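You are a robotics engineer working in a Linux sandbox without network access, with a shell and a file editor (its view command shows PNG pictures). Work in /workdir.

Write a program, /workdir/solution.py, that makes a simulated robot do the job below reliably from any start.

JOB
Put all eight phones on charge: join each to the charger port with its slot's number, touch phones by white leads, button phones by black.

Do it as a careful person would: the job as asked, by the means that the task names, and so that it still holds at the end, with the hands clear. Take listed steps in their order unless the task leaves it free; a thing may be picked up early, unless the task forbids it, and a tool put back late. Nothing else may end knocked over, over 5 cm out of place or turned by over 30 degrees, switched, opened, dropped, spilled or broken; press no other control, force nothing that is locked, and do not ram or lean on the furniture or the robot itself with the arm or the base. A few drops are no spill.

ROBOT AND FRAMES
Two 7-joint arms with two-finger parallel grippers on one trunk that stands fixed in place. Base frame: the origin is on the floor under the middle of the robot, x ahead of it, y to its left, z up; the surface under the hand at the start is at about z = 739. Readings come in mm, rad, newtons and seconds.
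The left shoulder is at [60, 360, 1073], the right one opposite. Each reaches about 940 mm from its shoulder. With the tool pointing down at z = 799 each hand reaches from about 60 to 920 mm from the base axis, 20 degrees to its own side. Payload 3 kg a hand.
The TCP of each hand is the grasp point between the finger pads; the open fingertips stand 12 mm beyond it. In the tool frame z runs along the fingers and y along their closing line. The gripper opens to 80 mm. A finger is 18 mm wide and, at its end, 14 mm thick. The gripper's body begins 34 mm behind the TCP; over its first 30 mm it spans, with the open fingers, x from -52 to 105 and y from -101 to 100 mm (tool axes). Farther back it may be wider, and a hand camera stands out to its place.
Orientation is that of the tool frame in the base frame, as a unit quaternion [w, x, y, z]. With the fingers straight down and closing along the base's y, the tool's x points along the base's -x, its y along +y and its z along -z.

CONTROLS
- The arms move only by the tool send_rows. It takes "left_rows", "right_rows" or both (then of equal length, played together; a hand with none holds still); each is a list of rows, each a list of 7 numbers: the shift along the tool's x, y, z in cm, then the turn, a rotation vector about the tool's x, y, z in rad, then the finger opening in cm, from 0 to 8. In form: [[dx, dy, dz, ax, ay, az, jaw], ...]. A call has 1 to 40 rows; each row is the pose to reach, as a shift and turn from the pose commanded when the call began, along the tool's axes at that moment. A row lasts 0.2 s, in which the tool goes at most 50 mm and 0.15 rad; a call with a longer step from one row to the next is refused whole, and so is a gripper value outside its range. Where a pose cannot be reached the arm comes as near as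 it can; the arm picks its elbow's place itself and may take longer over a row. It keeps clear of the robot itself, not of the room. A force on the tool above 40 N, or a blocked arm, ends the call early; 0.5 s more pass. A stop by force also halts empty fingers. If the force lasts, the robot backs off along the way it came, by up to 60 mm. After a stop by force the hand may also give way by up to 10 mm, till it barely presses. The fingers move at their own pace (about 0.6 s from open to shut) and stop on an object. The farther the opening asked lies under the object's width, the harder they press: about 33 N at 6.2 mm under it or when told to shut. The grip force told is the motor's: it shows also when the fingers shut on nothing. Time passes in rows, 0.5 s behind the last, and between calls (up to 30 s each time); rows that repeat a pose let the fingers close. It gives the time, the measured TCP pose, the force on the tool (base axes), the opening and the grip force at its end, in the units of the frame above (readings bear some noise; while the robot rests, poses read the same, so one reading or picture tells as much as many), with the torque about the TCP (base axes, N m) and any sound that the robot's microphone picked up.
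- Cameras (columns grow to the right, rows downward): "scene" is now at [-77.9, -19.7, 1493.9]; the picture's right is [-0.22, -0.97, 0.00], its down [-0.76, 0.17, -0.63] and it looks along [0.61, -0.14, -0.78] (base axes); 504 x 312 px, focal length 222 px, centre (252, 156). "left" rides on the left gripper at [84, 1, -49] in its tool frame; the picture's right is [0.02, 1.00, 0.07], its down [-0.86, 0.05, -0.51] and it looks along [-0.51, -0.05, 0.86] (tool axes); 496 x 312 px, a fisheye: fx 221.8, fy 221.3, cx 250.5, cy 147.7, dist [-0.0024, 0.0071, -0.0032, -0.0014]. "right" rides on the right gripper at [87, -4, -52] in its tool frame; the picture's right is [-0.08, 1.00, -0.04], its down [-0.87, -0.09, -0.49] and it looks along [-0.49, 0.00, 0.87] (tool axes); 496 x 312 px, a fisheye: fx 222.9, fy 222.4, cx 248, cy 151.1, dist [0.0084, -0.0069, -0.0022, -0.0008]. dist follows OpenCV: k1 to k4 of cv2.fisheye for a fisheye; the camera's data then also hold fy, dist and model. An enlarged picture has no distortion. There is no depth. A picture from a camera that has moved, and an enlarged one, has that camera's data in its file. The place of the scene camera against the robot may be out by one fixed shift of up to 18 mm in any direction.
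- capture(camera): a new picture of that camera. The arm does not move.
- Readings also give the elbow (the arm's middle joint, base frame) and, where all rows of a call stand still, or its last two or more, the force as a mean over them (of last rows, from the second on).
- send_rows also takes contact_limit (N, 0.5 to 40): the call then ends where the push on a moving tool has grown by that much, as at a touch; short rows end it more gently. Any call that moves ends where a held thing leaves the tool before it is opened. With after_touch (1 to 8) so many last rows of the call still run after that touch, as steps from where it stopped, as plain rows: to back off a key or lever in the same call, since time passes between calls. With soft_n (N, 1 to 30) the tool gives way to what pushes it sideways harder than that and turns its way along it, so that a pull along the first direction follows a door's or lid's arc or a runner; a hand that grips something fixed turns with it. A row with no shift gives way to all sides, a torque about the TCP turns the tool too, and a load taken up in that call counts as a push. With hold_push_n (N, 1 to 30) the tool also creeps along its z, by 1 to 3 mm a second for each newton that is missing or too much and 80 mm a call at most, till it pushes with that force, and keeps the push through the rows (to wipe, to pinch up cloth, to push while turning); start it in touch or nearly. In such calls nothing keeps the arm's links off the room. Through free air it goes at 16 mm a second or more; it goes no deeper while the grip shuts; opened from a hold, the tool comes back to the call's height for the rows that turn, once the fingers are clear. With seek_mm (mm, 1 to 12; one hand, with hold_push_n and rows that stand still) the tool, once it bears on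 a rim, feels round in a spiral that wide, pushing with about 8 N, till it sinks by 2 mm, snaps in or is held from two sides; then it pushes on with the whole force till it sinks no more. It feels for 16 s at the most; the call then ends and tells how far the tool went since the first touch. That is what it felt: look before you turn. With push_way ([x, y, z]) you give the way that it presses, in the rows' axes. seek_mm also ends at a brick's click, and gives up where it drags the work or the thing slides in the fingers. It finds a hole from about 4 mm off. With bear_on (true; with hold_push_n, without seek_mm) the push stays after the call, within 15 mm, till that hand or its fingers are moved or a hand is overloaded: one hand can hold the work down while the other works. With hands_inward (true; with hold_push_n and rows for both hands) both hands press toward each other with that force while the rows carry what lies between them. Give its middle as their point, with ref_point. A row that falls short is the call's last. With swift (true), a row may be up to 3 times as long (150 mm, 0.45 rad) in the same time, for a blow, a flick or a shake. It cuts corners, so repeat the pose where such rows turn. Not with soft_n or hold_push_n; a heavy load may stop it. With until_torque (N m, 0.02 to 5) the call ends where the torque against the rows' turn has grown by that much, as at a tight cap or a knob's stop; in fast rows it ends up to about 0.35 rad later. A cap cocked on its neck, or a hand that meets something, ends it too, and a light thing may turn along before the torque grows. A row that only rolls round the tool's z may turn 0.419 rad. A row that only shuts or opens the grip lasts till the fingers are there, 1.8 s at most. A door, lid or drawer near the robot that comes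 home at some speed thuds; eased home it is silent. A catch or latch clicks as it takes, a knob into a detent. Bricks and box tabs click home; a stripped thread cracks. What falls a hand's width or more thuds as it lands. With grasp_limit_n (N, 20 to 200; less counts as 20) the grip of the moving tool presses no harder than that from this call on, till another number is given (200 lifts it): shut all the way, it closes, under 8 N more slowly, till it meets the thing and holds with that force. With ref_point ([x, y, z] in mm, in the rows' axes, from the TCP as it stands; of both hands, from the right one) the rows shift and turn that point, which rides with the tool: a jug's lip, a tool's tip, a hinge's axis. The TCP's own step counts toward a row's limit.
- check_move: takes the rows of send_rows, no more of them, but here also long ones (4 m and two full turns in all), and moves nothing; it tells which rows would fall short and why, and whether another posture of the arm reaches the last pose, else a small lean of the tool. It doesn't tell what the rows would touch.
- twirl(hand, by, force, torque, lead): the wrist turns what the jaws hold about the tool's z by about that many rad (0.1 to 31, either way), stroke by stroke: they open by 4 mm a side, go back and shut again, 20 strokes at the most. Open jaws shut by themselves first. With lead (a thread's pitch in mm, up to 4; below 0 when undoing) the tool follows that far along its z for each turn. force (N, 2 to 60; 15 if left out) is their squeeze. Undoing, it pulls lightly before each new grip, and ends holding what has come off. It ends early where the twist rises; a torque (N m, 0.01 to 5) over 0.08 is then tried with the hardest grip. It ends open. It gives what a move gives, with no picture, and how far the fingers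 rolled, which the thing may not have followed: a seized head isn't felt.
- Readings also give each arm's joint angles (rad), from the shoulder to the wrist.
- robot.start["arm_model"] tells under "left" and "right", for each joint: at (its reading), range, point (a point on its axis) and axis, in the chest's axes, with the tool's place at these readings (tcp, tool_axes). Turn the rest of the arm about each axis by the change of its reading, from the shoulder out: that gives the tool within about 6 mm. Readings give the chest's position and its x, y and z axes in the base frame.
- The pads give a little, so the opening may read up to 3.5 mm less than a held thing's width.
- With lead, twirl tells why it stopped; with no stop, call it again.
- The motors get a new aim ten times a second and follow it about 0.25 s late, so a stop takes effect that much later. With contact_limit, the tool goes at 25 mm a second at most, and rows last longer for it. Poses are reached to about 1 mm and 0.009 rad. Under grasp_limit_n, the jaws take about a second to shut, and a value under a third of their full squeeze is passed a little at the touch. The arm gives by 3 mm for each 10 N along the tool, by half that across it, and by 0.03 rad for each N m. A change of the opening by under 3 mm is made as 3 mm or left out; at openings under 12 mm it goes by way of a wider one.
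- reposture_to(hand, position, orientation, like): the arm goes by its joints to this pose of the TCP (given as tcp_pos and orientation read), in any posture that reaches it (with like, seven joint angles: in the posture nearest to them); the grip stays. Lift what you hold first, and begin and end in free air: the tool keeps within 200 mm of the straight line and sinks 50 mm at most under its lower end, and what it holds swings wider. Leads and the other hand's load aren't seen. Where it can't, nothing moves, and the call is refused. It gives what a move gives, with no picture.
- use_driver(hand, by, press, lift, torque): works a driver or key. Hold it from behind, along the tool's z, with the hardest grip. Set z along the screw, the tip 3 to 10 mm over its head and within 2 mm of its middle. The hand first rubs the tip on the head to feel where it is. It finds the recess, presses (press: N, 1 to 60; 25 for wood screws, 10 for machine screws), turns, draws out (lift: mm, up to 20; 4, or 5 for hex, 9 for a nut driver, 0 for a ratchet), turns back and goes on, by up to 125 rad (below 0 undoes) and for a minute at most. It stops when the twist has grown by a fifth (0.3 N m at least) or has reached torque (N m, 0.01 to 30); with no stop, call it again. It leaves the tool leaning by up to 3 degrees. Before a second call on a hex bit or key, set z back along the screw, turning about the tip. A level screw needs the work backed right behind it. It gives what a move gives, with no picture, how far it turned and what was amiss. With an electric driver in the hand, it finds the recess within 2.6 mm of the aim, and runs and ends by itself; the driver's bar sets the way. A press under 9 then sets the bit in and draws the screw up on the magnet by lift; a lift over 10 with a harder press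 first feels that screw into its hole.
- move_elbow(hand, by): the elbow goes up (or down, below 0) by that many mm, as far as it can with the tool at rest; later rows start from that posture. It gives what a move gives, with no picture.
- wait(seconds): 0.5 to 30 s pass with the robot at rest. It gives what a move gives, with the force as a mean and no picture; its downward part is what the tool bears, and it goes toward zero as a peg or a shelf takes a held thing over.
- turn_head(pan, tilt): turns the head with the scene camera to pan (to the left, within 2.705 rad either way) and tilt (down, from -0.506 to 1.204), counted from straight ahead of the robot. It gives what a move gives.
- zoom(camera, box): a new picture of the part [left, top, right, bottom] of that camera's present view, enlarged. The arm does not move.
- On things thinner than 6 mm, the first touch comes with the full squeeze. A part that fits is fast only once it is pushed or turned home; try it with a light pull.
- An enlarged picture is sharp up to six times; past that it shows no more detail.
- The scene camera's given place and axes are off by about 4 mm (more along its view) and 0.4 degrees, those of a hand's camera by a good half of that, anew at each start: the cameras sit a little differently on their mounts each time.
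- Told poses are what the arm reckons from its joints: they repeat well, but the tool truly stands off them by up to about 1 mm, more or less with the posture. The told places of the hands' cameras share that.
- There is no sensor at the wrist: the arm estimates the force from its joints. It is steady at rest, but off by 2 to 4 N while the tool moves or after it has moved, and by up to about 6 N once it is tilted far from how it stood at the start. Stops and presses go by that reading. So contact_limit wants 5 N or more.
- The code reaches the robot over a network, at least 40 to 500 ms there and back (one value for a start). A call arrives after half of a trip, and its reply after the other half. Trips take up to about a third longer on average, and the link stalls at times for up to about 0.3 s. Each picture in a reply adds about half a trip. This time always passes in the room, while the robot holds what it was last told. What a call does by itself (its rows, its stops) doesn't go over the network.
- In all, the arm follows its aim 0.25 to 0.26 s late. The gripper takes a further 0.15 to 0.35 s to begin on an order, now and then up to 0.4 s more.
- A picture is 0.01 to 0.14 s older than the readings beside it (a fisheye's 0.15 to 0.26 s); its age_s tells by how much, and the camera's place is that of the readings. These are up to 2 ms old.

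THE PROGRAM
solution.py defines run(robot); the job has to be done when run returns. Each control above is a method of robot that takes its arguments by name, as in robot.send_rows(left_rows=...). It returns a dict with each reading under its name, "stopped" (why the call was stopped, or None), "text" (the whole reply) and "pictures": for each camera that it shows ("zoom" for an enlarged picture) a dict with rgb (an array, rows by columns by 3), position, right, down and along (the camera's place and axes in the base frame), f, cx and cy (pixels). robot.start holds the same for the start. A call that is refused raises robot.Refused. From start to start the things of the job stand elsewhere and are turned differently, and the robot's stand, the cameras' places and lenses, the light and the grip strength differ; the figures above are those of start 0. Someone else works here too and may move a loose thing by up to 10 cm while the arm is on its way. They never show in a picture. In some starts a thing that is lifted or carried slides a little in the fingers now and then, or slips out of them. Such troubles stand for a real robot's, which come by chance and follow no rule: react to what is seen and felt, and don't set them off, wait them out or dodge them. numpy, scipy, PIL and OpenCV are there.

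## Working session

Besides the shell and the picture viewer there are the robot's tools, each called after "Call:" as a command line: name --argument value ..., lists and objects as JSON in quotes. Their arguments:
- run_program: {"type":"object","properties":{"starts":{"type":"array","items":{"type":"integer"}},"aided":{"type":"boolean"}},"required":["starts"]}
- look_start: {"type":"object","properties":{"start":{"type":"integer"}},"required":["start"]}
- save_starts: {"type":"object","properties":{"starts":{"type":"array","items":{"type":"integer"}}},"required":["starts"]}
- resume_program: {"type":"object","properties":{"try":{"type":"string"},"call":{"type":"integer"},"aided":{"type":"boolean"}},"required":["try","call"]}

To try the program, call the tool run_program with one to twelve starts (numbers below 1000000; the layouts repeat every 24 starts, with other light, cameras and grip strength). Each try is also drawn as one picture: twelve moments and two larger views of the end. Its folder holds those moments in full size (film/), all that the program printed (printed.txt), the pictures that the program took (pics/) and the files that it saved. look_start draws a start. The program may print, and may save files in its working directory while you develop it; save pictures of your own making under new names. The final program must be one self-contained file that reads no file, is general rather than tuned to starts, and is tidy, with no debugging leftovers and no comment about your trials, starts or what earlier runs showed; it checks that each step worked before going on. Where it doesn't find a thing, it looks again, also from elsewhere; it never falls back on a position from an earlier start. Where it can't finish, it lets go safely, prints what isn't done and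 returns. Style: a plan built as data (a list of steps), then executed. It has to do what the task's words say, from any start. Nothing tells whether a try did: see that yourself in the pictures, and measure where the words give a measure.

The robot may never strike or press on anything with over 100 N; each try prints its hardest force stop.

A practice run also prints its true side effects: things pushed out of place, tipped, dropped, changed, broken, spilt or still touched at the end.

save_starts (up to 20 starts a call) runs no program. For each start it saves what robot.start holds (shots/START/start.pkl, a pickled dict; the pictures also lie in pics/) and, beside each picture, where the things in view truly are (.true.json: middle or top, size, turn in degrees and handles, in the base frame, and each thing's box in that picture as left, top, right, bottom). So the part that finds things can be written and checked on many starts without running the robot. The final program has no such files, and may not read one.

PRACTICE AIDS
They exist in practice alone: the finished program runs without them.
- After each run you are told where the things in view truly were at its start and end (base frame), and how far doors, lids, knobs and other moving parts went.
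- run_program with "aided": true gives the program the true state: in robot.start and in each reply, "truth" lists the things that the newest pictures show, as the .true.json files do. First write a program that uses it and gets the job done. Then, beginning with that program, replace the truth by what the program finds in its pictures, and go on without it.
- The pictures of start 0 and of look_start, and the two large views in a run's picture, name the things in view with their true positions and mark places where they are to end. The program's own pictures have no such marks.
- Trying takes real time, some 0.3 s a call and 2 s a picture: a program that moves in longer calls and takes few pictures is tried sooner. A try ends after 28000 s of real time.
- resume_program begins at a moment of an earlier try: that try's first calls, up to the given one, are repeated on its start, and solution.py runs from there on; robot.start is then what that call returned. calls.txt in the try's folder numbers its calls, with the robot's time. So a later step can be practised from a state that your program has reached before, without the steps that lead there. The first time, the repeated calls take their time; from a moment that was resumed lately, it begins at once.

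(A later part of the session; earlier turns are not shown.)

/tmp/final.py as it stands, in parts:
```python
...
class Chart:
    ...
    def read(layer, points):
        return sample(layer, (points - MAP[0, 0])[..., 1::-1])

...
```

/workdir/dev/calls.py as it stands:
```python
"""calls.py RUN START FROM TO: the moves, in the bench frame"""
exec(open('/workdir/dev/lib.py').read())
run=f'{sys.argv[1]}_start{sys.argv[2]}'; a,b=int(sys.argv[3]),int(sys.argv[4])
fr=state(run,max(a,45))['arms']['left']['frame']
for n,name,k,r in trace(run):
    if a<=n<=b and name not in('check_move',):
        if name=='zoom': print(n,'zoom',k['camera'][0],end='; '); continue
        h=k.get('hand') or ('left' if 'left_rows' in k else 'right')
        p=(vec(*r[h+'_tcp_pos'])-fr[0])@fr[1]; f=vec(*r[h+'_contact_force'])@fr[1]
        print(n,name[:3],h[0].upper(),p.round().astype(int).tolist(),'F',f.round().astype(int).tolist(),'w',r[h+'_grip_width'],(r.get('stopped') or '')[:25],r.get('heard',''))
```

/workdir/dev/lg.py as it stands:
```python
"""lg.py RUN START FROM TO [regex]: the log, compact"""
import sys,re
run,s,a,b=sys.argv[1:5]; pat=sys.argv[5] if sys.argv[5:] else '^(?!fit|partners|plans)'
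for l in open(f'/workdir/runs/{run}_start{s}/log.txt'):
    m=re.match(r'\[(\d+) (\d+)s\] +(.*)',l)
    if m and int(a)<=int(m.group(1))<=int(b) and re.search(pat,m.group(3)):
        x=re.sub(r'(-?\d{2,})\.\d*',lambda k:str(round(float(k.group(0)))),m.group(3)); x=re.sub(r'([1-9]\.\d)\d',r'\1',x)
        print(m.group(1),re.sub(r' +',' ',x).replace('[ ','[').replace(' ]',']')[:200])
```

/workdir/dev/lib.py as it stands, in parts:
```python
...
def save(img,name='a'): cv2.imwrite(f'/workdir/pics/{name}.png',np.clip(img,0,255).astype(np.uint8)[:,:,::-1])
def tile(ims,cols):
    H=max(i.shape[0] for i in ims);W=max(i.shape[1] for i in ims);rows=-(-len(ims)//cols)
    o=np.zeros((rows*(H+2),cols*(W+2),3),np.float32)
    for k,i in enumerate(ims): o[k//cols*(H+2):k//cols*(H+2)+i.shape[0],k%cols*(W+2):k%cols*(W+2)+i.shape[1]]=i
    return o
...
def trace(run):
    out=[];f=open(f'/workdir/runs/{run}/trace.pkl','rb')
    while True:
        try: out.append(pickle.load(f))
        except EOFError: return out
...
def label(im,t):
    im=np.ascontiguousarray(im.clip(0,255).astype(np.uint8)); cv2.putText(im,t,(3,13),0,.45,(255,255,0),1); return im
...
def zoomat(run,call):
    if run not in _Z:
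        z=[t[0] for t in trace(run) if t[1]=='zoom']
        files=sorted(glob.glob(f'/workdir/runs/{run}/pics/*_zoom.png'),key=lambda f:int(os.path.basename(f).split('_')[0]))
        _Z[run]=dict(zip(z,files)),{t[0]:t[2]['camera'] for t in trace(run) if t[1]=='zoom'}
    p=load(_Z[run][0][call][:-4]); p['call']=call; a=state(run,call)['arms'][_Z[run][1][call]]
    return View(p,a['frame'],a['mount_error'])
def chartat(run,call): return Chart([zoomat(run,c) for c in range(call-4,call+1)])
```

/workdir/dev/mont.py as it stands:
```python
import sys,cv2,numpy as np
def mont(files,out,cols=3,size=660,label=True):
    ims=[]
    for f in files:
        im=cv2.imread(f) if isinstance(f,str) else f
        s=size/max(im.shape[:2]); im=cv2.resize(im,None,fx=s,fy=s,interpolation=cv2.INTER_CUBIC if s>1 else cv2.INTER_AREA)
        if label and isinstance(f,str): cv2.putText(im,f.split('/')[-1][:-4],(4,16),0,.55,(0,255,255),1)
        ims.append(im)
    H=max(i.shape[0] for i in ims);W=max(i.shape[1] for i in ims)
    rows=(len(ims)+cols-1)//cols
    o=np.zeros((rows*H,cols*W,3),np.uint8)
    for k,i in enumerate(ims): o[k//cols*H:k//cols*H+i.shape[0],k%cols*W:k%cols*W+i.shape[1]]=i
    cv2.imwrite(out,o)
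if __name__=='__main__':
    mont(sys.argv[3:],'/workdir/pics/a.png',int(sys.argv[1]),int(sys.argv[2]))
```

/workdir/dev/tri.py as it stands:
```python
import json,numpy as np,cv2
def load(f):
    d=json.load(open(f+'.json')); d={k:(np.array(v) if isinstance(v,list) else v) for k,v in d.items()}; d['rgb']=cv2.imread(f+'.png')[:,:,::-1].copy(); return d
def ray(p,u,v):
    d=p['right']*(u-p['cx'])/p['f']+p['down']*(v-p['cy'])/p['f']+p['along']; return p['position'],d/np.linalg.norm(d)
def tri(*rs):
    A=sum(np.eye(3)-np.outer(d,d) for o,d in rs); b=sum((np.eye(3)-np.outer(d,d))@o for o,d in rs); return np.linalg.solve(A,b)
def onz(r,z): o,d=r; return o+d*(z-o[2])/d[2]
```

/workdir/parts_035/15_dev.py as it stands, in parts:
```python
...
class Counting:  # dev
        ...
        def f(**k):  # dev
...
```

View /workdir/pics/a.png

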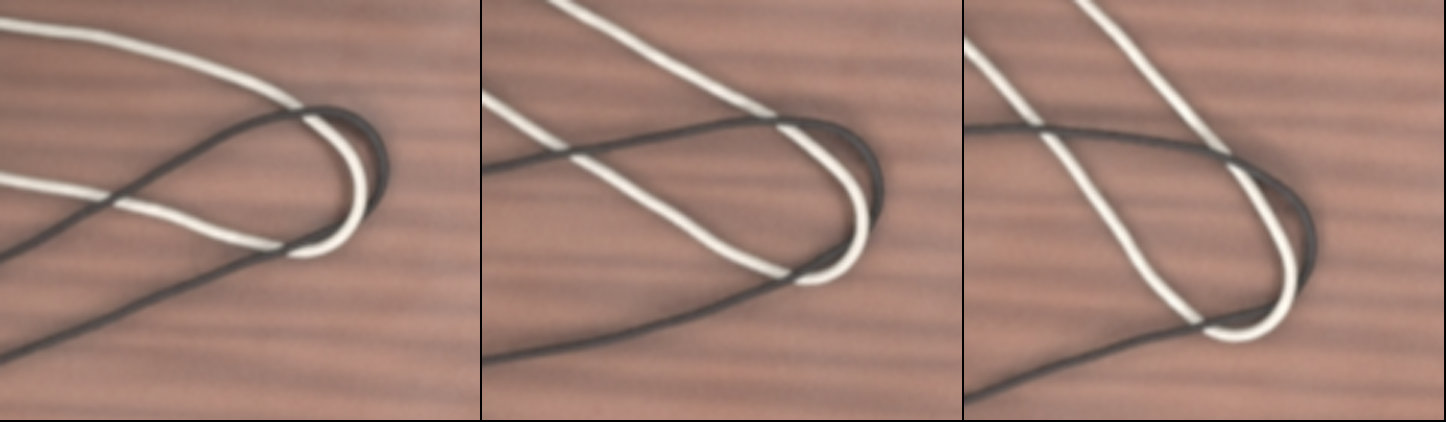

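```bash
cd /workdir && python dev/lg.py 035 68 860 930 '^(?!fit|partners|plans|identify|  ?mouth|mouth)'; python dev/calls.py 035 68 868 892; python dev/lg.py 035 68 160 180 '^(?!fit|partners|plans|identify|mouth)';  python dev/calls.py 035 68 168 178
```

```text
865 probe (0, 0) 2.8 [-2.4 -1.4 7.6] [-0.22 -0.37 -2.8]
866 push 4.0 [-4.6 3.1 9.9] 15
867 push 5.1 [-4.9 3.8 13] 15
868 push 8.5 [-3.5 3.7 11] 15
869 SEATED 16 (0, 0) 9.3 16 [0.02 -0.23 -9.3]
879 HOOKED [-42 24 88] [0.49 -0.31 -3.5]
881 HOOKED [5.3 6.3 146] [-1.0 0.32 -1.7]
883 HOOKED [3.9 5.3 146] [-2.3 2.0 -3.4]
885 HOOKED [5. 6.9 147] [-1.0 -0.38 -2.3]
886 SETBACK a cord holds the hand back
886 setback a cord holds the hand back
886 STEP connect 5
886 no route 20 [-0.73 -1.1 1.9 2.6 1.1 0.43 0.74] [-0.75 -0.45 0. 2.2 0. 1.3 0.]
887 HEARD reposture_to pop
896 plugs [(9.5, -103, 119, 113, 36, 0.97)]
904 plugs [(9.5, -102, 120, 111, -26, 0.94)]
908 reach left black 9.5 [-98 109 2.9] 113 hold 11 3.1 0 to [-85 161 12]
908 move_lead left black 9.5 
913 lies black 9.5 0.97 is 9.5 0.34 0.47 [-102 119 4.9] [109 8.2 91]
916 touch 1.6 [-0.3 -0.19 -0.1]
918 closed left None 8.5 41 [-1.2 0.33 -0.1]
923 FORCE [2.1 -2.3 -14]
924 FORCE [2.1 -5.4 -17]
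925 STOPPED reposture_to stopped (left hand): the held thing left the tool; the commanded pose is now the measured one
925 HEARD reposture_to thud
925 SETBACK the hand was stopped with the lead
930 setback the hand was stopped with the lead
930 STEP connect 5
868 sen R [-6, -15, 59] F [-4, 4, 11] w 15.2  snap
869 sen R [-6, -15, 58] F [-4, 4, 15] w 15.2  
870 sen R [-6, -15, 58] F [-4, 4, 9] w 15.2  
871 sen R [-6, -14, 56] F [-2, 3, 4] w 18.5  
872 sen R [-35, -15, 62] F [1, 1, 0] w 18.9  
873 rep L [66, 283, 123] F [2, -2, -3] w 25.2  
874 rep L [-37, 377, 357] F [0, 0, 1] w 25.2  
875 rep L [-36, 755, 443] F [0, 0, -1] w 25.2  
876 sen R [-35, -3, 62] F [1, 0, -1] w 38.1  
877 sen R [-35, 9, 62] F [-1, -1, -1] w 58.8  
878 sen R [-35, 21, 62] F [-1, -1, 0] w 79.9  
879 sen R [-42, 24, 88] F [0, 0, -3] w 79.9 stopped in row 7 (right h 
880 sen R [5, 6, 127] F [-2, 3, -2] w 11.5  
881 sen R [5, 6, 146] F [-1, 0, -2] w 11.5 stopped in row 5 (right h 
882 sen R [4, 6, 128] F [-2, 0, 0] w 11.5  
883 sen R [4, 5, 146] F [-2, 2, -3] w 11.5 stopped in row 5 (right h 
884 sen R [5, 7, 127] F [-1, 1, 2] w 11.5  
885 sen R [5, 7, 147] F [-1, 0, -2] w 11.5 stopped in row 5 (right h 
886 sen R [4, 6, 127] F [0, 2, -1] w 11.5  
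887 rep R [-57, -15, 310] F [-1, 1, 1] w 11.5  pop
888 rep R [-61, -531, 443] F [0, 0, 0] w 11.5  
889 rep L [0, 215, 390] F [0, 1, 0] w 25.2  
890 zoom l; 891 zoom l; 892 zoom l; 160 lies black 9.5 0.96 is 9.5 0.31 0.48 [-88 96 3.3] [103 4.1 99]
163 touch 1.2 [0.41 0.69 0.]
165 closed left 9.5 8.5 41 [0.81 0.58 -0.9]
173 offered [-120 65 230] 8.5 [0.46 -0.03 0.24 2.6 1.7 1.1 -1.6]
175 STOPPED reposture_to stopped (left hand): the held thing left the tool; the commanded pose is now the measured one
175 HEARD reposture_to thud
175 SETBACK the right arm met something on its way
175 PUT DOWN left 8.5 [-88 95 0.]
168 rep L [-97, 88, 152] F [1, 0, -1] w 8.5  
169 rep L [-109, 77, 191] F [0, 1, 0] w 8.5  
170 rep L [-120, 65, 230] F [-1, 1, 0] w 8.5  
171 rep L [-119, 68, 231] F [0, -1, 1] w 8.5  
172 rep L [-118, 72, 232] F [1, -1, -1] w 8.5  
173 rep L [-117, 75, 232] F [1, -3, 0] w 8.5  
174 rep R [-148, 30, 382] F [-1, 1, 4] w 79.9  
175 rep R [-125, 6, 244] F [-2, 0, 3] w 79.9 stopped (left hand): the  thud
176 rep R [-152, -43, 423] F [-2, 2, 3] w 79.9  
177 rep R [-109, -398, 465] F [-1, 0, 0] w 79.9  
178 rep R [-62, -532, 443] F [-1, 1, 0] w 79.9  
```

```bash
cd /workdir && cat > dev/zv.py <<'EOF'
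"""zv.py RUN COLS SIZE start:call,call: the latest enlarged pictures up to these calls"""
exec(open('/workdir/dev/lib.py').read())
run,cols,size=sys.argv[1],int(sys.argv[2]),int(sys.argv[3]); ims=[]
for a in sys.argv[4:]:
    s,cs=a.split(':'); r=f'{run}_start{s}'
    z=[t[0] for t in trace(r) if t[1]=='zoom']
    files=sorted(glob.glob(f'/workdir/runs/{r}/pics/*_zoom.png'),key=lambda f:int(os.path.basename(f).split('_')[0])); files=files[len(files)-len(z):]
    for c in (cs.split(',') if cs!='all' else z):
        n=max(k for k in z if k<=int(c)); im=cv2.imread(files[z.index(n)])[:,:,::-1]; k=size/max(im.shape[:2])
        ims.append(label(255*(cv2.resize(im,None,fx=k,fy=k,interpolation=cv2.INTER_AREA)/255.)**.7,f'{s}:{n}'))
save(tile(ims,cols))
EOF
python dev/calls.py 035 68 845 866; python dev/zv.py 035 3 480 68:852,856,857,890,898,931
```

```text
845 rep R [-42, 15, 159] F [-1, 2, 0] w 15.2  
846 sen R [-42, 15, 159] F [-1, 1, -1] w 15.2  
847 sen R [-57, -3, 89] F [-1, 2, 0] w 15.2  
848 rep L [-12, 644, 388] F [-2, 0, 1] w 25.2  
849 rep L [-24, 382, 437] F [-1, -1, 2] w 25.2  
850 rep L [-65, 224, 278] F [-2, 0, -1] w 25.2  
851 rep L [-2, 182, 162] F [1, -1, -2] w 25.2  
852 zoom l; 853 sen R [-20, -12, 78] F [-1, 1, 1] w 15.2  
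854 zoom r; 855 zoom l; 856 sen R [-23, -13, 73] F [-2, 0, -1] w 15.2  
857 sen R [-4, -13, 73] F [-2, 1, 0] w 15.2  
858 zoom r; 859 zoom l; 860 sen R [-43, -3, 81] F [1, 0, 0] w 15.2  
861 sen R [-43, -4, 69] F [-2, 2, 1] w 15.2  
862 sen R [1, -13, 68] F [-2, 0, 1] w 15.2  
863 sen R [-6, -15, 68] F [0, 2, -1] w 15.2  
864 sen R [-5, -15, 68] F [-3, 4, -1] w 15.2  
865 sen R [-6, -15, 64] F [-5, 2, 7] w 15.2  
866 sen R [-6, -15, 63] F [-5, 3, 10] w 15.2  
```

View /workdir/pics/a.png

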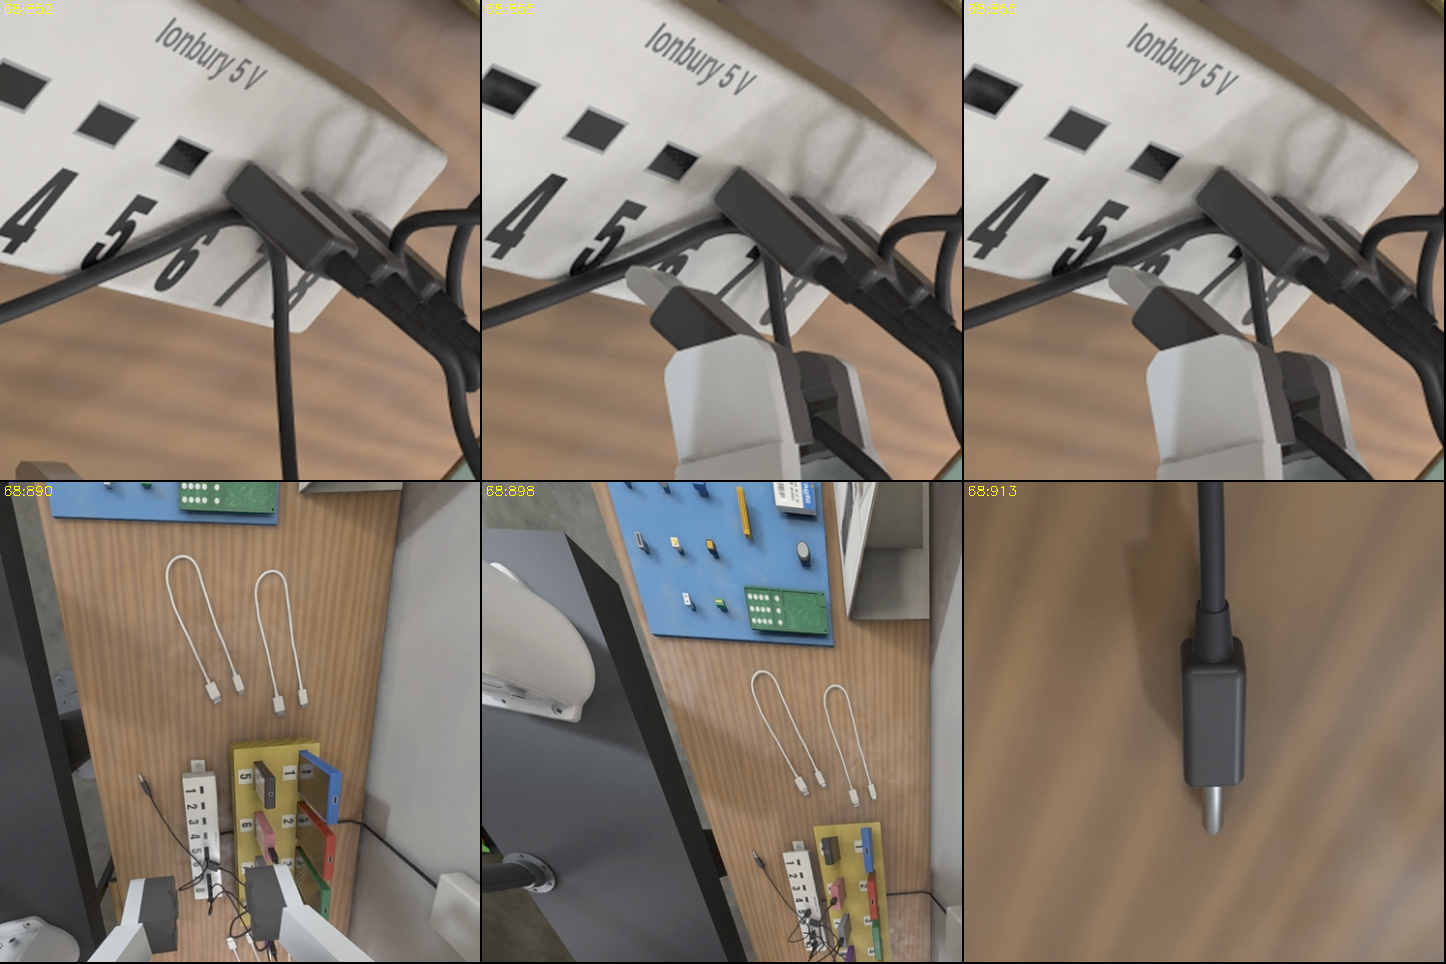

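```bash
cd /workdir && cat > /tmp/a.py <<'EOF'
exec(open('/workdir/dev/lib.py').read())
run='035_start68'; ims=[]
z=[t[0] for t in trace(run) if t[1]=='zoom']
files=sorted(glob.glob(f'/workdir/runs/{run}/pics/*_zoom.png'),key=lambda f:int(os.path.basename(f).split('_')[0]))
print([ (t[0],t[2]['camera']) for t in trace(run) if t[1]=='zoom' and 730<t[0]<860])
for c in (739,854):
    im=cv2.imread(files[z.index(c)])[:,:,::-1]; k=500/max(im.shape); ims.append(255*(cv2.resize(im,None,fx=k,fy=k)/255)**.7)
import re
cs=sorted(int(f[-8:-4]) for f in glob.glob(f'/workdir/runs/{run}/chart*.png')); print(cs)
for c in [k for k in cs if 739<k<950]:
    try: ch=chartat(run,c)
    except Exception as e: print(e); continue
    i,j=230,480
    im=ch.image[i-150:i+130,j-150:j+130][::-1,::-1]; ims.append(label(cv2.resize(255*(im/255)**.7,(500,500),interpolation=cv2.INTER_CUBIC),str(c)))
save(tile(ims[:9],3))
EOF
python /tmp/a.py
```

```text
[(739, 'scene'), (742, 'left'), (743, 'left'), (744, 'left'), (745, 'left'), (746, 'left'), (747, 'left'), (748, 'left'), (749, 'left'), (752, 'right'), (753, 'right'), (754, 'right'), (755, 'right'), (756, 'right'), (757, 'right'), (758, 'right'), (759, 'right'), (760, 'right'), (761, 'right'), (768, 'left'), (770, 'left'), (796, 'left'), (797, 'left'), (798, 'left'), (799, 'left'), (800, 'left'), (801, 'left'), (802, 'left'), (803, 'left'), (809, 'left'), (811, 'left'), (852, 'left'), (854, 'right'), (855, 'left'), (858, 'right'), (859, 'left')]
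[50, 146, 190, 201, 213, 250, 327, 356, 452, 526, 537, 583, 673, 746, 756, 800, 894, 902, 936, 948, 957, 968, 980, 989, 996, 1007, 1016, 1028, 1039, 1048, 1055, 1066, 1075, 1086, 1097, 1106, 1113, 1124, 1133, 1144, 1155, 1164, 1171, 1263, 1337, 1427, 1503, 1510, 1555, 1643, 1719, 1726, 1769, 1858]
```

View /workdir/pics/a.png

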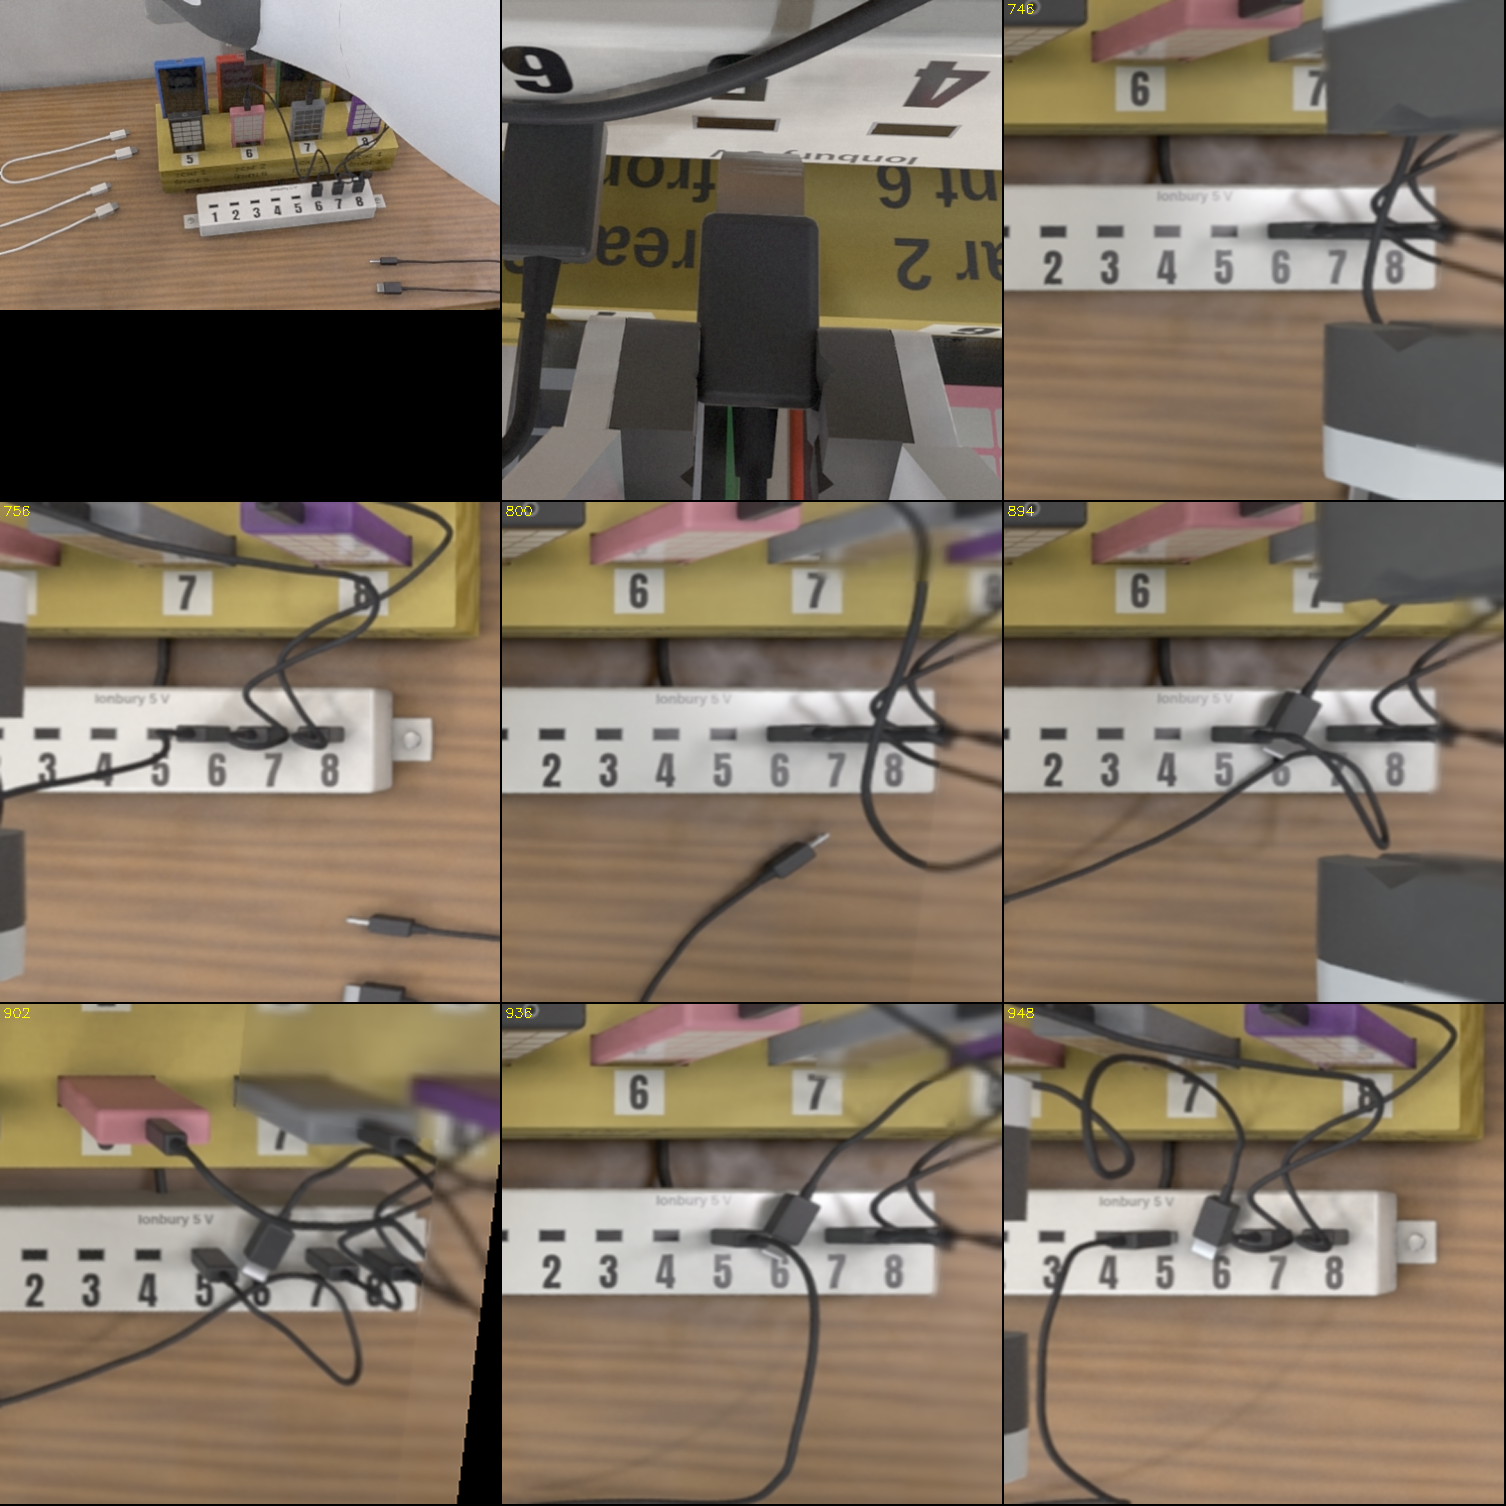

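```bash
cd /workdir && python dev/lg.py 035 56 2230 2522 '^(?!partners|plans|identify|push|fit)' | cut -c1-110 | awk 'NR<45 || NR>118'; python dev/sum.py 035 | grep -c HOOK; grep -c HOOKED runs/035*/log.txt | tr '\n' ' '; grep -c CAUGHT runs/035*/log.txt | cut -c15- | tr '\n' ' '
```

```text
2235 plugs [(12, -76, 270, 143, 6, 0.98)]
2235 free end [-76 270 3.4] 143 off [12 -35 3.4]
2235 front 12 [-76 270 3.4] 143 [(0, 87), (0, 51), (0, 83), (0, 33), (0, 69)]
2237 reach left white 12 [-78 271 3.4] 143 hold -2.0 0 -0.10 to [-98 85 248]
2242 lies white 12 0.98 is 12 0.45 0.65 [-76 271 2.9] [141 0.83 -5.2]
2245 touch 0.61 [-2.1 -1.8 1.5]
2247 closed left 12 11 32 [-1.4 -1.4 1.3]
2252 STOPPED reposture_to stopped (left hand): the held thing left the tool; the commanded pose is now the mea
2252 HEARD reposture_to thud
2252 SETBACK the hand was stopped with the lead
2257 setback the hand was stopped with the lead
2257 STEP connect 1
2263 plugs []
2270 plugs []
2278 plugs [(12, -142, 44, -121, -75, 0.93)]
2278 free end [-142 44 5.6] -121 off [-54 -261 5.6]
2278 front 12 [-142 44 5.6] -121 [(0, 33), (0, 28)]
2282 reach left white 12 [-142 43 5.6] -121 hold -1.0 0 -0.30 to [-183 22 276]
2287 lies white 12 0.93 is 12 0.31 0.42 [-142 45 6.4] [-144 24 -23]
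2290 touch 0.73 [-0.2 1.4 0.8]
2292 closed left 12 13 32 [0.21 2. 0.7]
2292 ROLLED -24
2303 offered [-120 11 230] 12 [-0.35 0.5 0.85 2.3 1.1 1.3 -1.5]
2308 closed right 12 14 32 [2.1 0.99 -2.]
2323 watch 1.4 [188 320 301] [-0.5 0.24 0.54 1.9 0.45 1.1 -2.0]
2327 mouth [-0.41 -0.43 -1.0] 0.51
2327 mouth [-0.52 0.07 0.04] 0.63
2330 mouth [-0.25 0. -1.0] 0.47
2330 mouth [-0.54 0.08 0.02] 0.61
2336 probe (0, 0) 0.86 [0.4 -0. 8.5] [0.52 0.1 -0.86]
2339 no snap, sunk 0.99 0.99 [0.04 0.02 -0.99]
2342 mouth [0.02 0.08 0.2] 0.42
2342 mouth [-0.54 0.08 0.02] 0.19
2342 CAUGHT
2345 probe (0, 0) 0.42 [-0.8 1.1 9.] [-0.8 0.6 -0.42]
2348 rock [0. 1. 0.] 0.61 [0.2 -0. 16]
2349 rock [-0. -1. -0.] 0.60 [1.6 3.5 14]
2350 rock [1. 0. 0.] 0.92 [-0.49 2.4 14]
2351 rock [-1. -0. -0.] 1.3 [-0.1 0.5 13]
2352 rock [0. 0. 0.] 1.3 [0.7 1.3 13]
2356 no snap, sunk 1.2 1.2 [-0.5 0.12 -1.2]
2359 mouth [0.02 0.08 0.2] 0.23
2359 mouth [-0.54 0.08 0.02] 0.08
2359 CAUGHT
2512 plugs [(12, 28, 49, 120, -66, 0.79)]
2512 free end [28 49 6.8] 120 off [116 -256 6.8]
2512 front 12 [28 49 6.8] 120 [(0, -14), (0, -14)]
2512 NOROOM 0
2512 UNPLUG
2520 SETBACK the fingers met something on their way to the plug
2520 setback the fingers met something on their way to the plug
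2520 STEP connect 1
0
runs/035_start50/log.txt:0 runs/035_start56/log.txt:0 runs/035_start62/log.txt:0 runs/035_start63/log.txt:0 runs/035_start64/log.txt:0 runs/035_start65/log.txt:0 runs/035_start66/log.txt:0 runs/035_start67/log.txt:0 runs/035_start68/log.txt:4 runs/035_start69/log.txt:0 runs/035_start70/log.txt:0 runs/035_start71/log.txt:0 50/log.txt:0 56/log.txt:9 62/log.txt:0 63/log.txt:0 64/log.txt:0 65/log.txt:0 66/log.txt:0 67/log.txt:0 68/log.txt:0 69/log.txt:1 70/log.txt:2 71/log.txt:0 
```

```bash
cd /workdir && python dev/lg.py 035 56 2323 2345 'fit' | cut -c1-110; python dev/zv.py 035 4 380 56:2287,2324,2326,2327,2329,2330,2341,2342,2358,2359,2479,2508
```

```text
2327 fit 2326 12 0.82 [-1.5 0.39 0.] [13 0. 0.35]
2327 fit 2326 12 0.82 [0.01 0. 0.29] [-0. -3.5 0.74]
2330 fit 2329 12 0.84 [-0.1 0.08 0.] [-1.3 0. 0.09]
2330 fit 2329 12 0.79 [-0.35 0.01 1.3] [-0. -1.7 0.31]
2342 fit 2341 12 0.69 [-1.1 -0.24 -0.] [0. 0. -0.74]
2342 fit 2341 12 0.71 [0.57 0. 0.08] [0. -3.8 0.44]
```

View /workdir/pics/a.png

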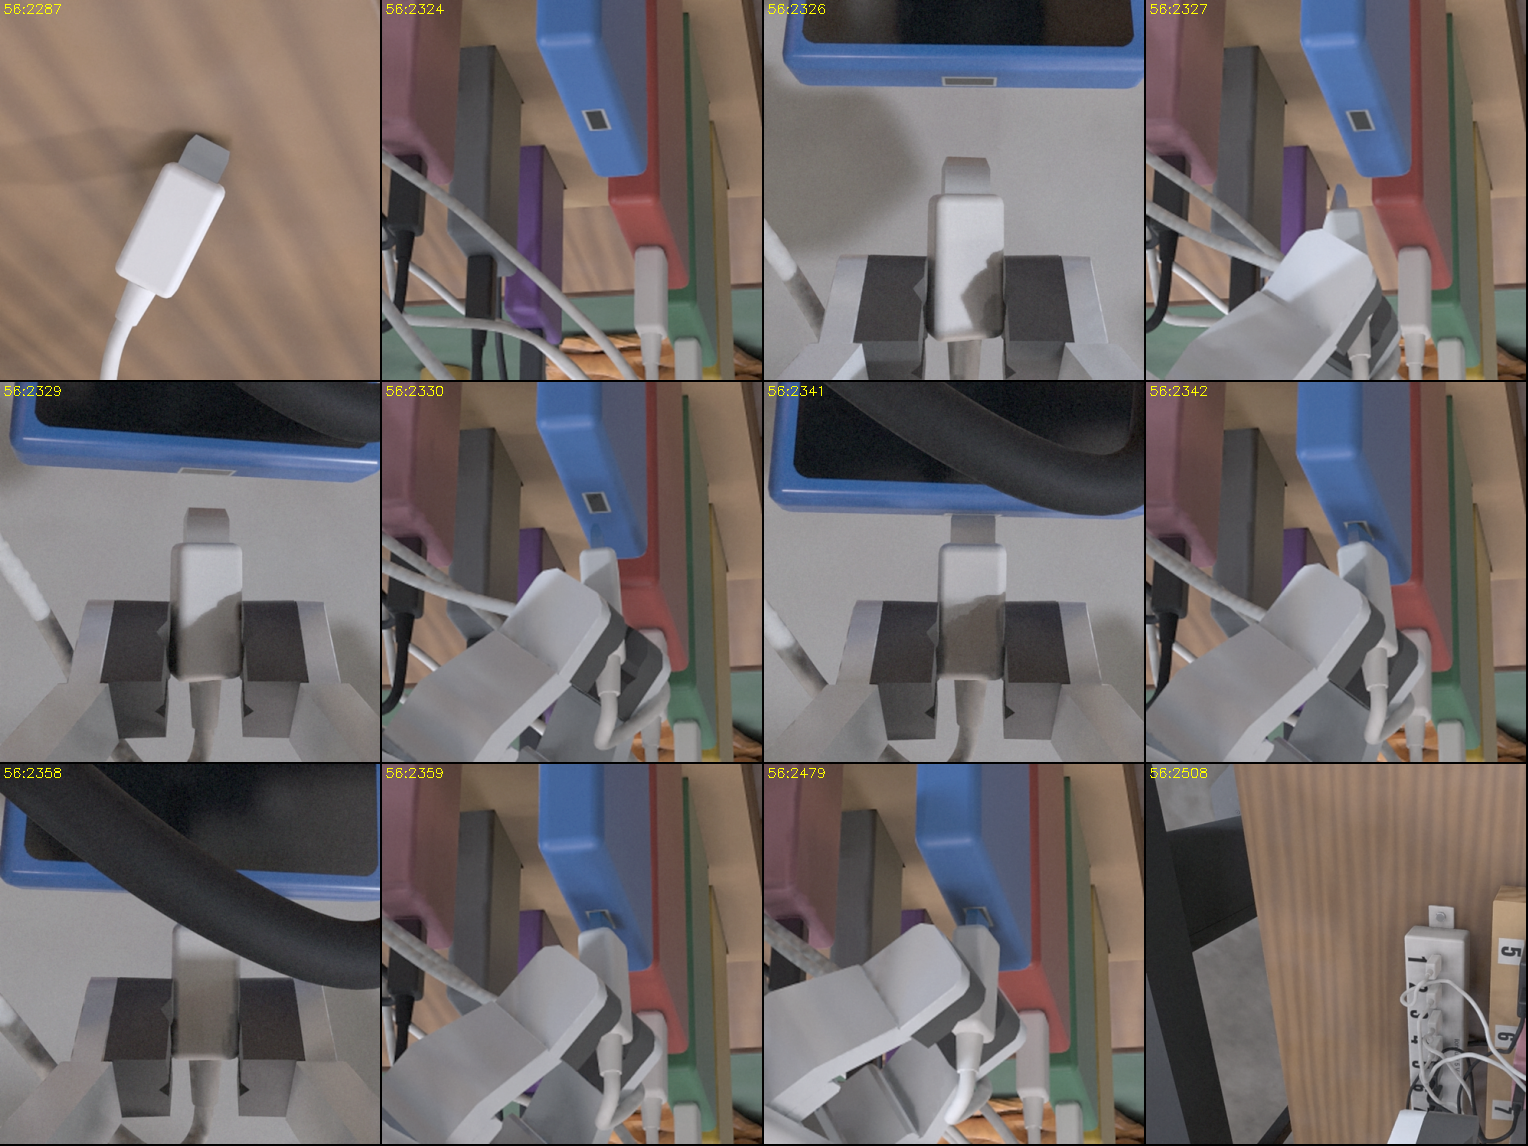

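```bash
cd /workdir && cat > /tmp/a.py <<'EOF'
import re,glob,collections
H=collections.defaultdict(list)
for f in sorted(glob.glob('/workdir/runs/035_start*/log.txt')):
    s=f.split('start')[1][:2]; L=open(f).read().split('\n')
    for i,l in enumerate(L):
        m=re.search(r'\[(\d+) .*closed left (\S+) (\S+)',l)
        if m: left=m.group(3); ro=''
        m=re.search(r'ROLLED (\S+)',l)
        if m: ro=m.group(1)
        m=re.search(r'offered \[.*?\] (\S+)',l)
        if m: off=m.group(1)
        m=re.search(r'\[(\d+) .*closed right (\S+) (\S+)',l)
        if m and m.group(2)!='None':
            w,o=float(m.group(2)),float(m.group(3)); H[w].append(o)
            if w>10 and (o>w-0.3 or ro or abs(float(left)-float(off))>0.3):
                fits=[x for x in L[i:i+14] if ' fit ' in x]
                rolls=[re.findall(r'\[ *(-?[\d.]+)[^\[]*$',x)[0] for x in fits[::2]]
                pr=[x for x in L[i:i+60] if 'probe' in x][:1]
                print(s,m.group(1),w,'left',left,'rolled',ro,'offered',off,'right',o,'fit',rolls[:2],pr and pr[0].split(')')[1][:6])
for w in H: print(w,len(H[w]),sorted(H[w])[::6],max(H[w]))
EOF
python /tmp/a.py; python dev/calls.py 035 56 2292 2316 | cut -c1-70
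```

```text
50 1321 12.5 left 7.00 rolled -90.00 offered 7.00 right 12.1 fit ['0.', '0.']  2.01 
56 1716 16.0 left 16.90 rolled 21.00 offered 16.90 right 15.1 fit ['0.', '0.']  2.72 
56 2308 12.5 left 13.00 rolled -24.00 offered 11.70 right 13.8 fit ['12.8', '-1.34']  0.86 
62 1454 12.5 left 7.10 rolled -90.00 offered 7.10 right 11.7 fit ['0.', '0.']  1.25 
63 1381 12.5 left 7.20 rolled -90.00 offered 7.20 right 12.0 fit ['0.', '0.']  0.65 
64 1446 16.0 left 16.90 rolled 27.00 offered 16.90 right 15.1 fit ['0.', '0.']  2.14 
64 1747 12.5 left 7.20 rolled 90.00 offered 7.20 right 11.8 fit ['0.', '0.']  1.72 
64 1964 12.5 left 7.20 rolled 90.00 offered 7.20 right 11.7 fit ['0.', '0.']  0.78 
65 1014 12.5 left 7.20 rolled -90.00 offered 7.20 right 11.5 fit ['0.', '0.']  1.85 
65 1454 12.5 left 7.20 rolled -90.00 offered 7.20 right 11.5 fit ['0.', '0.']  0.55 
65 1708 12.5 left 7.20 rolled 90.00 offered 7.20 right 11.9 fit ['0.', '0.']  2.21 
66 749 16.0 left 16.10 rolled -45.00 offered 16.10 right 15.1 fit ['0.', '0.']  2.28 
66 1446 12.5 left 7.00 rolled 90.00 offered 7.00 right 11.7 fit ['0.', '0.']  1.88 
67 1357 12.5 left 7.20 rolled 90.00 offered 7.20 right 11.8 fit ['0.', '0.']  2.30 
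67 1603 12.5 left 7.20 rolled -90.00 offered 7.20 right 12.1 fit ['0.', '0.']  0.80 
68 1671 12.5 left 7.00 rolled -90.00 offered 7.00 right 11.8 fit ['0.', '0.']  2.11 
68 1886 12.5 left 7.00 rolled 90.00 offered 7.00 right 11.5 fit ['0.', '0.']  0.76 
69 86 16.0 left 15.00 rolled -54.00 offered 15.20 right 15.4 fit ['-8.9', '86.39']  2.86 
69 333 16.0 left 8.30 rolled -90.00 offered 8.30 right 15.0 fit ['0.', '0.']  2.74 
69 1024 12.5 left 7.10 rolled 90.00 offered 6.90 right 11.7 fit ['0.', '0.']  0.90 
69 1638 12.5 left 6.90 rolled 90.00 offered 6.90 right 11.7 fit ['0.', '0.']  1.68 
70 471 16.0 left 15.20 rolled  offered 14.80 right 15.2 fit ['0.', '0.']  3.37 
70 1733 16.0 left 15.20 rolled  offered 14.80 right 15.2 fit ['0.', '0.']  2.10 
70 1821 12.5 left 11.50 rolled -54.00 offered 11.50 right 12.6 fit ['84.71', '18.15']  1.12 
70 1878 12.5 left 7.00 rolled -90.00 offered 7.00 right 12.2 fit ['0.', '0.']  1.12 
70 2094 12.5 left 7.00 rolled 90.00 offered 7.00 right 12.2 fit ['0.', '0.']  0.12 
70 2324 12.5 left 7.00 rolled 90.00 offered 7.00 right 11.8 fit ['0.', '0.']  1.28 
71 1278 12.5 left 7.30 rolled 90.00 offered 7.30 right 11.8 fit ['0.', '0.']  1.10 
71 1738 12.5 left 7.30 rolled 90.00 offered 7.30 right 12.0 fit ['0.', '0.']  0.87 
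16.0 99 [15.0, 15.0, 15.1, 15.1, 15.1, 15.1, 15.1, 15.1, 15.2, 15.2, 15.2, 15.2, 15.2, 15.2, 15.2, 15.3, 15.4] 15.4
9.5 49 [8.1, 8.5, 8.6, 8.6, 8.6, 8.7, 8.8, 9.0, 12.9] 12.9
12.5 48 [11.5, 11.5, 11.7, 11.7, 11.7, 11.8, 11.9, 12.1] 13.8
2292 sen L [-144, 43, 15] F [0, 2, 1] w 13.0  
2293 sen L [-144, 44, 114] F [0, 0, 0] w 13.0  
2294 rep L [-143, 42, 114] F [0, 2, 0] w 13.0  
2295 rep L [-139, 37, 134] F [0, 1, 0] w 13.0  
2296 rep L [-135, 31, 153] F [-1, 1, 0] w 11.7  
2297 rep L [-131, 27, 172] F [0, 0, 0] w 11.7  
2298 rep L [-127, 21, 192] F [0, 1, 0] w 11.7  
2299 rep L [-124, 16, 211] F [1, 2, 1] w 11.7  
2300 rep L [-120, 11, 230] F [0, 1, 0] w 11.7  
2301 rep L [-118, 13, 230] F [1, 1, -1] w 11.7  
2302 rep L [-115, 15, 230] F [-1, 0, 0] w 11.7  
2303 rep L [-114, 18, 231] F [-2, -1, 1] w 11.7  
2304 rep R [-126, -55, 226] F [1, 1, -2] w 80.1  
2306 sen R [-126, -56, 226] F [1, 1, -2] w 26.0  
2307 sen R [-104, -3, 243] F [1, 1, -1] w 26.0  
2308 sen R [-103, -3, 243] F [2, 1, -2] w 13.8  
2309 sen L [-114, 17, 230] F [-1, -1, 1] w 21.6  
2310 sen L [-68, 69, 231] F [-2, 0, 1] w 21.6  
2311 rep L [-77, 568, 424] F [0, -1, 1] w 21.6  
2312 rep L [-96, 685, 442] F [0, 0, 1] w 21.6  
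2313 rep R [-125, -55, 226] F [1, 3, -1] w 13.3  
2314 rep R [-123, -33, 228] F [0, 2, -4] w 13.3  
2315 rep R [-122, -11, 229] F [1, 0, -1] w 13.3  
2316 rep R [-120, 11, 230] F [-1, 1, 0] w 13.3  
```

```bash
cd /workdir && python dev/lg.py 035 70 755 1000 '^(?!partners|plans|identify|fit|rock|watch|front|STEP|setback)' | cut -c1-100 | awk '!/push/ || NR<40' | head -70
```

```text
755 reach left black 9.5 [-87 123 5.5] 135 hold -2.0 0 -0.10 to [-98 227 247]
760 lies black 9.5 0.96 is 9.5 0.29 0.44 [-83 116 -0.12] [144 26 133]
763 touch 1.4 [1.0 0.89 -0.9]
765 closed left 9.5 12 39 [0.37 0.33 -1.6]
765 ROLLED 45
771 offered [-120 155 230] 8.5 [-0.26 0.23 1.1 2.2 0.34 0.52 -0.33]
778 SETBACK the fingers met something on their way to the plug
778 PUT DOWN left 8.5 [-100 133 0.]
801 plugs [(9.5, -111, 146, 136, -11, 0.9)]
801 free end [-111 146 5.9] 136 off [-11 13 5.9]
804 reach left black 9.5 [-112 147 5.9] 136 hold -2.0 0 -0.10 to [-99 227 247]
809 lies black 9.5 0.90 is 9.5 0.27 0.36 [-111 144 8.6] [144 -2.5 -15]
812 touch 1.4 [0.22 -0.18 -0.7]
814 closed left 9.5 8.9 37 [-0.25 0.58 -1.1]
822 offered [-120 155 230] 8.9 [-0.44 0.6 1.1 2.2 1.3 0.83 -1.5]
828 closed right 9.5 8.1 38 [3.7 -3.4 -3.5]
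846 mouth [-0. -0.48 0.05] 0.76
846 mouth [-1.3 0.53 -0.62] 0.64
849 mouth [0.03 0.08 0.05] 0.74
849 mouth [-1.4 0.52 -0.55] 0.62
849 RESIGHT [2.6 0.11 0.61]
853 mouth [-0.74 -0.46 -0.96] 0.73
853 mouth [-1.4 0.52 -0.54] 0.60
853 RESIGHT [3.8 0.77 1.1]
853 ASKEW [94 132 155] 0.50
857 mouth [-0.06 -0.73 -0.06] 0.77
857 mouth [-1.3 0.51 -0.58] 0.65
860 mouth [0.04 -0.11 0.48] 0.74
860 mouth [-1.2 0.49 -0.56] 0.60
866 probe (0, 0) 2.7 [0.09 -1.1 6.4] [-0.46 -0.02 -2.7]
867 push 2.5 [-1.1 1.4 14] 8.1
868 push 2.6 [-0.72 1.4 18] 8.1
869 push 2.6 [-1.1 2.5 24] 8.1
875 push 3.4 [-2.2 2.4 27] 8.1
876 push 4.0 [-2.4 1.8 33] 8.1
877 no snap, sunk 4.0 4.0 [0.25 -0.14 -4.0]
880 mouth [0.04 -0.11 0.48] 0.08
880 mouth [-1.2 0.49 -0.56] 0.33
880 CAUGHT
883 probe (0, 0) 0.22 [0.81 1.0 9.9] [0.15 -0.56 -0.22]
893 no snap, sunk 1.1 1.1 [-0.01 -0.8 -1.1]
896 mouth [-0.11 0.42 1.] 0.51
896 mouth [-1.4 0.45 -0.4] 0.56
900 mouth [0.03 -0.84 0.15] 0.77
900 mouth [-1.5 0.47 -0.41] 0.63
900 ASKEW [84 132 147] 0.49
904 mouth [0.02 -0.8 0.13] 0.77
904 mouth [-1.5 0.51 -0.51] 0.65
907 mouth [-0.38 -0.71 -0.65] 0.73
907 mouth [-1.6 0.45 -0.34] 0.61
907 RESIGHT [2.4 0.16 1.5]
910 mouth [-0.28 -1.0 -0.49] 0.76
910 mouth [-1.5 0.51 -0.51] 0.63
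910 RESIGHT [-0.37 0.87 -2.0]
913 mouth [-0.12 -1.1 -0.15] 0.76
913 mouth [-1.5 0.46 -0.39] 0.63
919 probe (-1.3, 0) 4.5 [-0.84 1.6 2.2] [-1.1 -0.52 -4.5]
936 no snap, sunk 14 14 [-1.2 -0.04 -14]
939 mouth [-0.21 -0.83 -0.4] 0.77
939 mouth [-1.4 0.47 -0.47] 0.66
943 mouth [-0.2 -0.92 -0.34] 0.77
943 mouth [-1.5 0.43 -0.34] 0.64
946 mouth [-0.02 -0.31 -0.02] 0.76
946 mouth [-1.5 0.47 -0.41] 0.63
946 RESIGHT [-3.5 1.2 -3.6]
949 mouth [-0.08 -0.47 -0.18] 0.76
949 mouth [-1.4 0.51 -0.52] 0.65
949 RESIGHT [1.9 -0.15 4.7]
952 mouth [-0.05 -1.0 -0.04] 0.76
952 mouth [-1.4 0.44 -0.4] 0.64
```

```bash
cd /workdir && python dev/zv.py 035 6 255 70:760,809,845,846,848,849,852,853,859,860,879,880,912,913,938,939,973,1001
```

```text
(no output)
```

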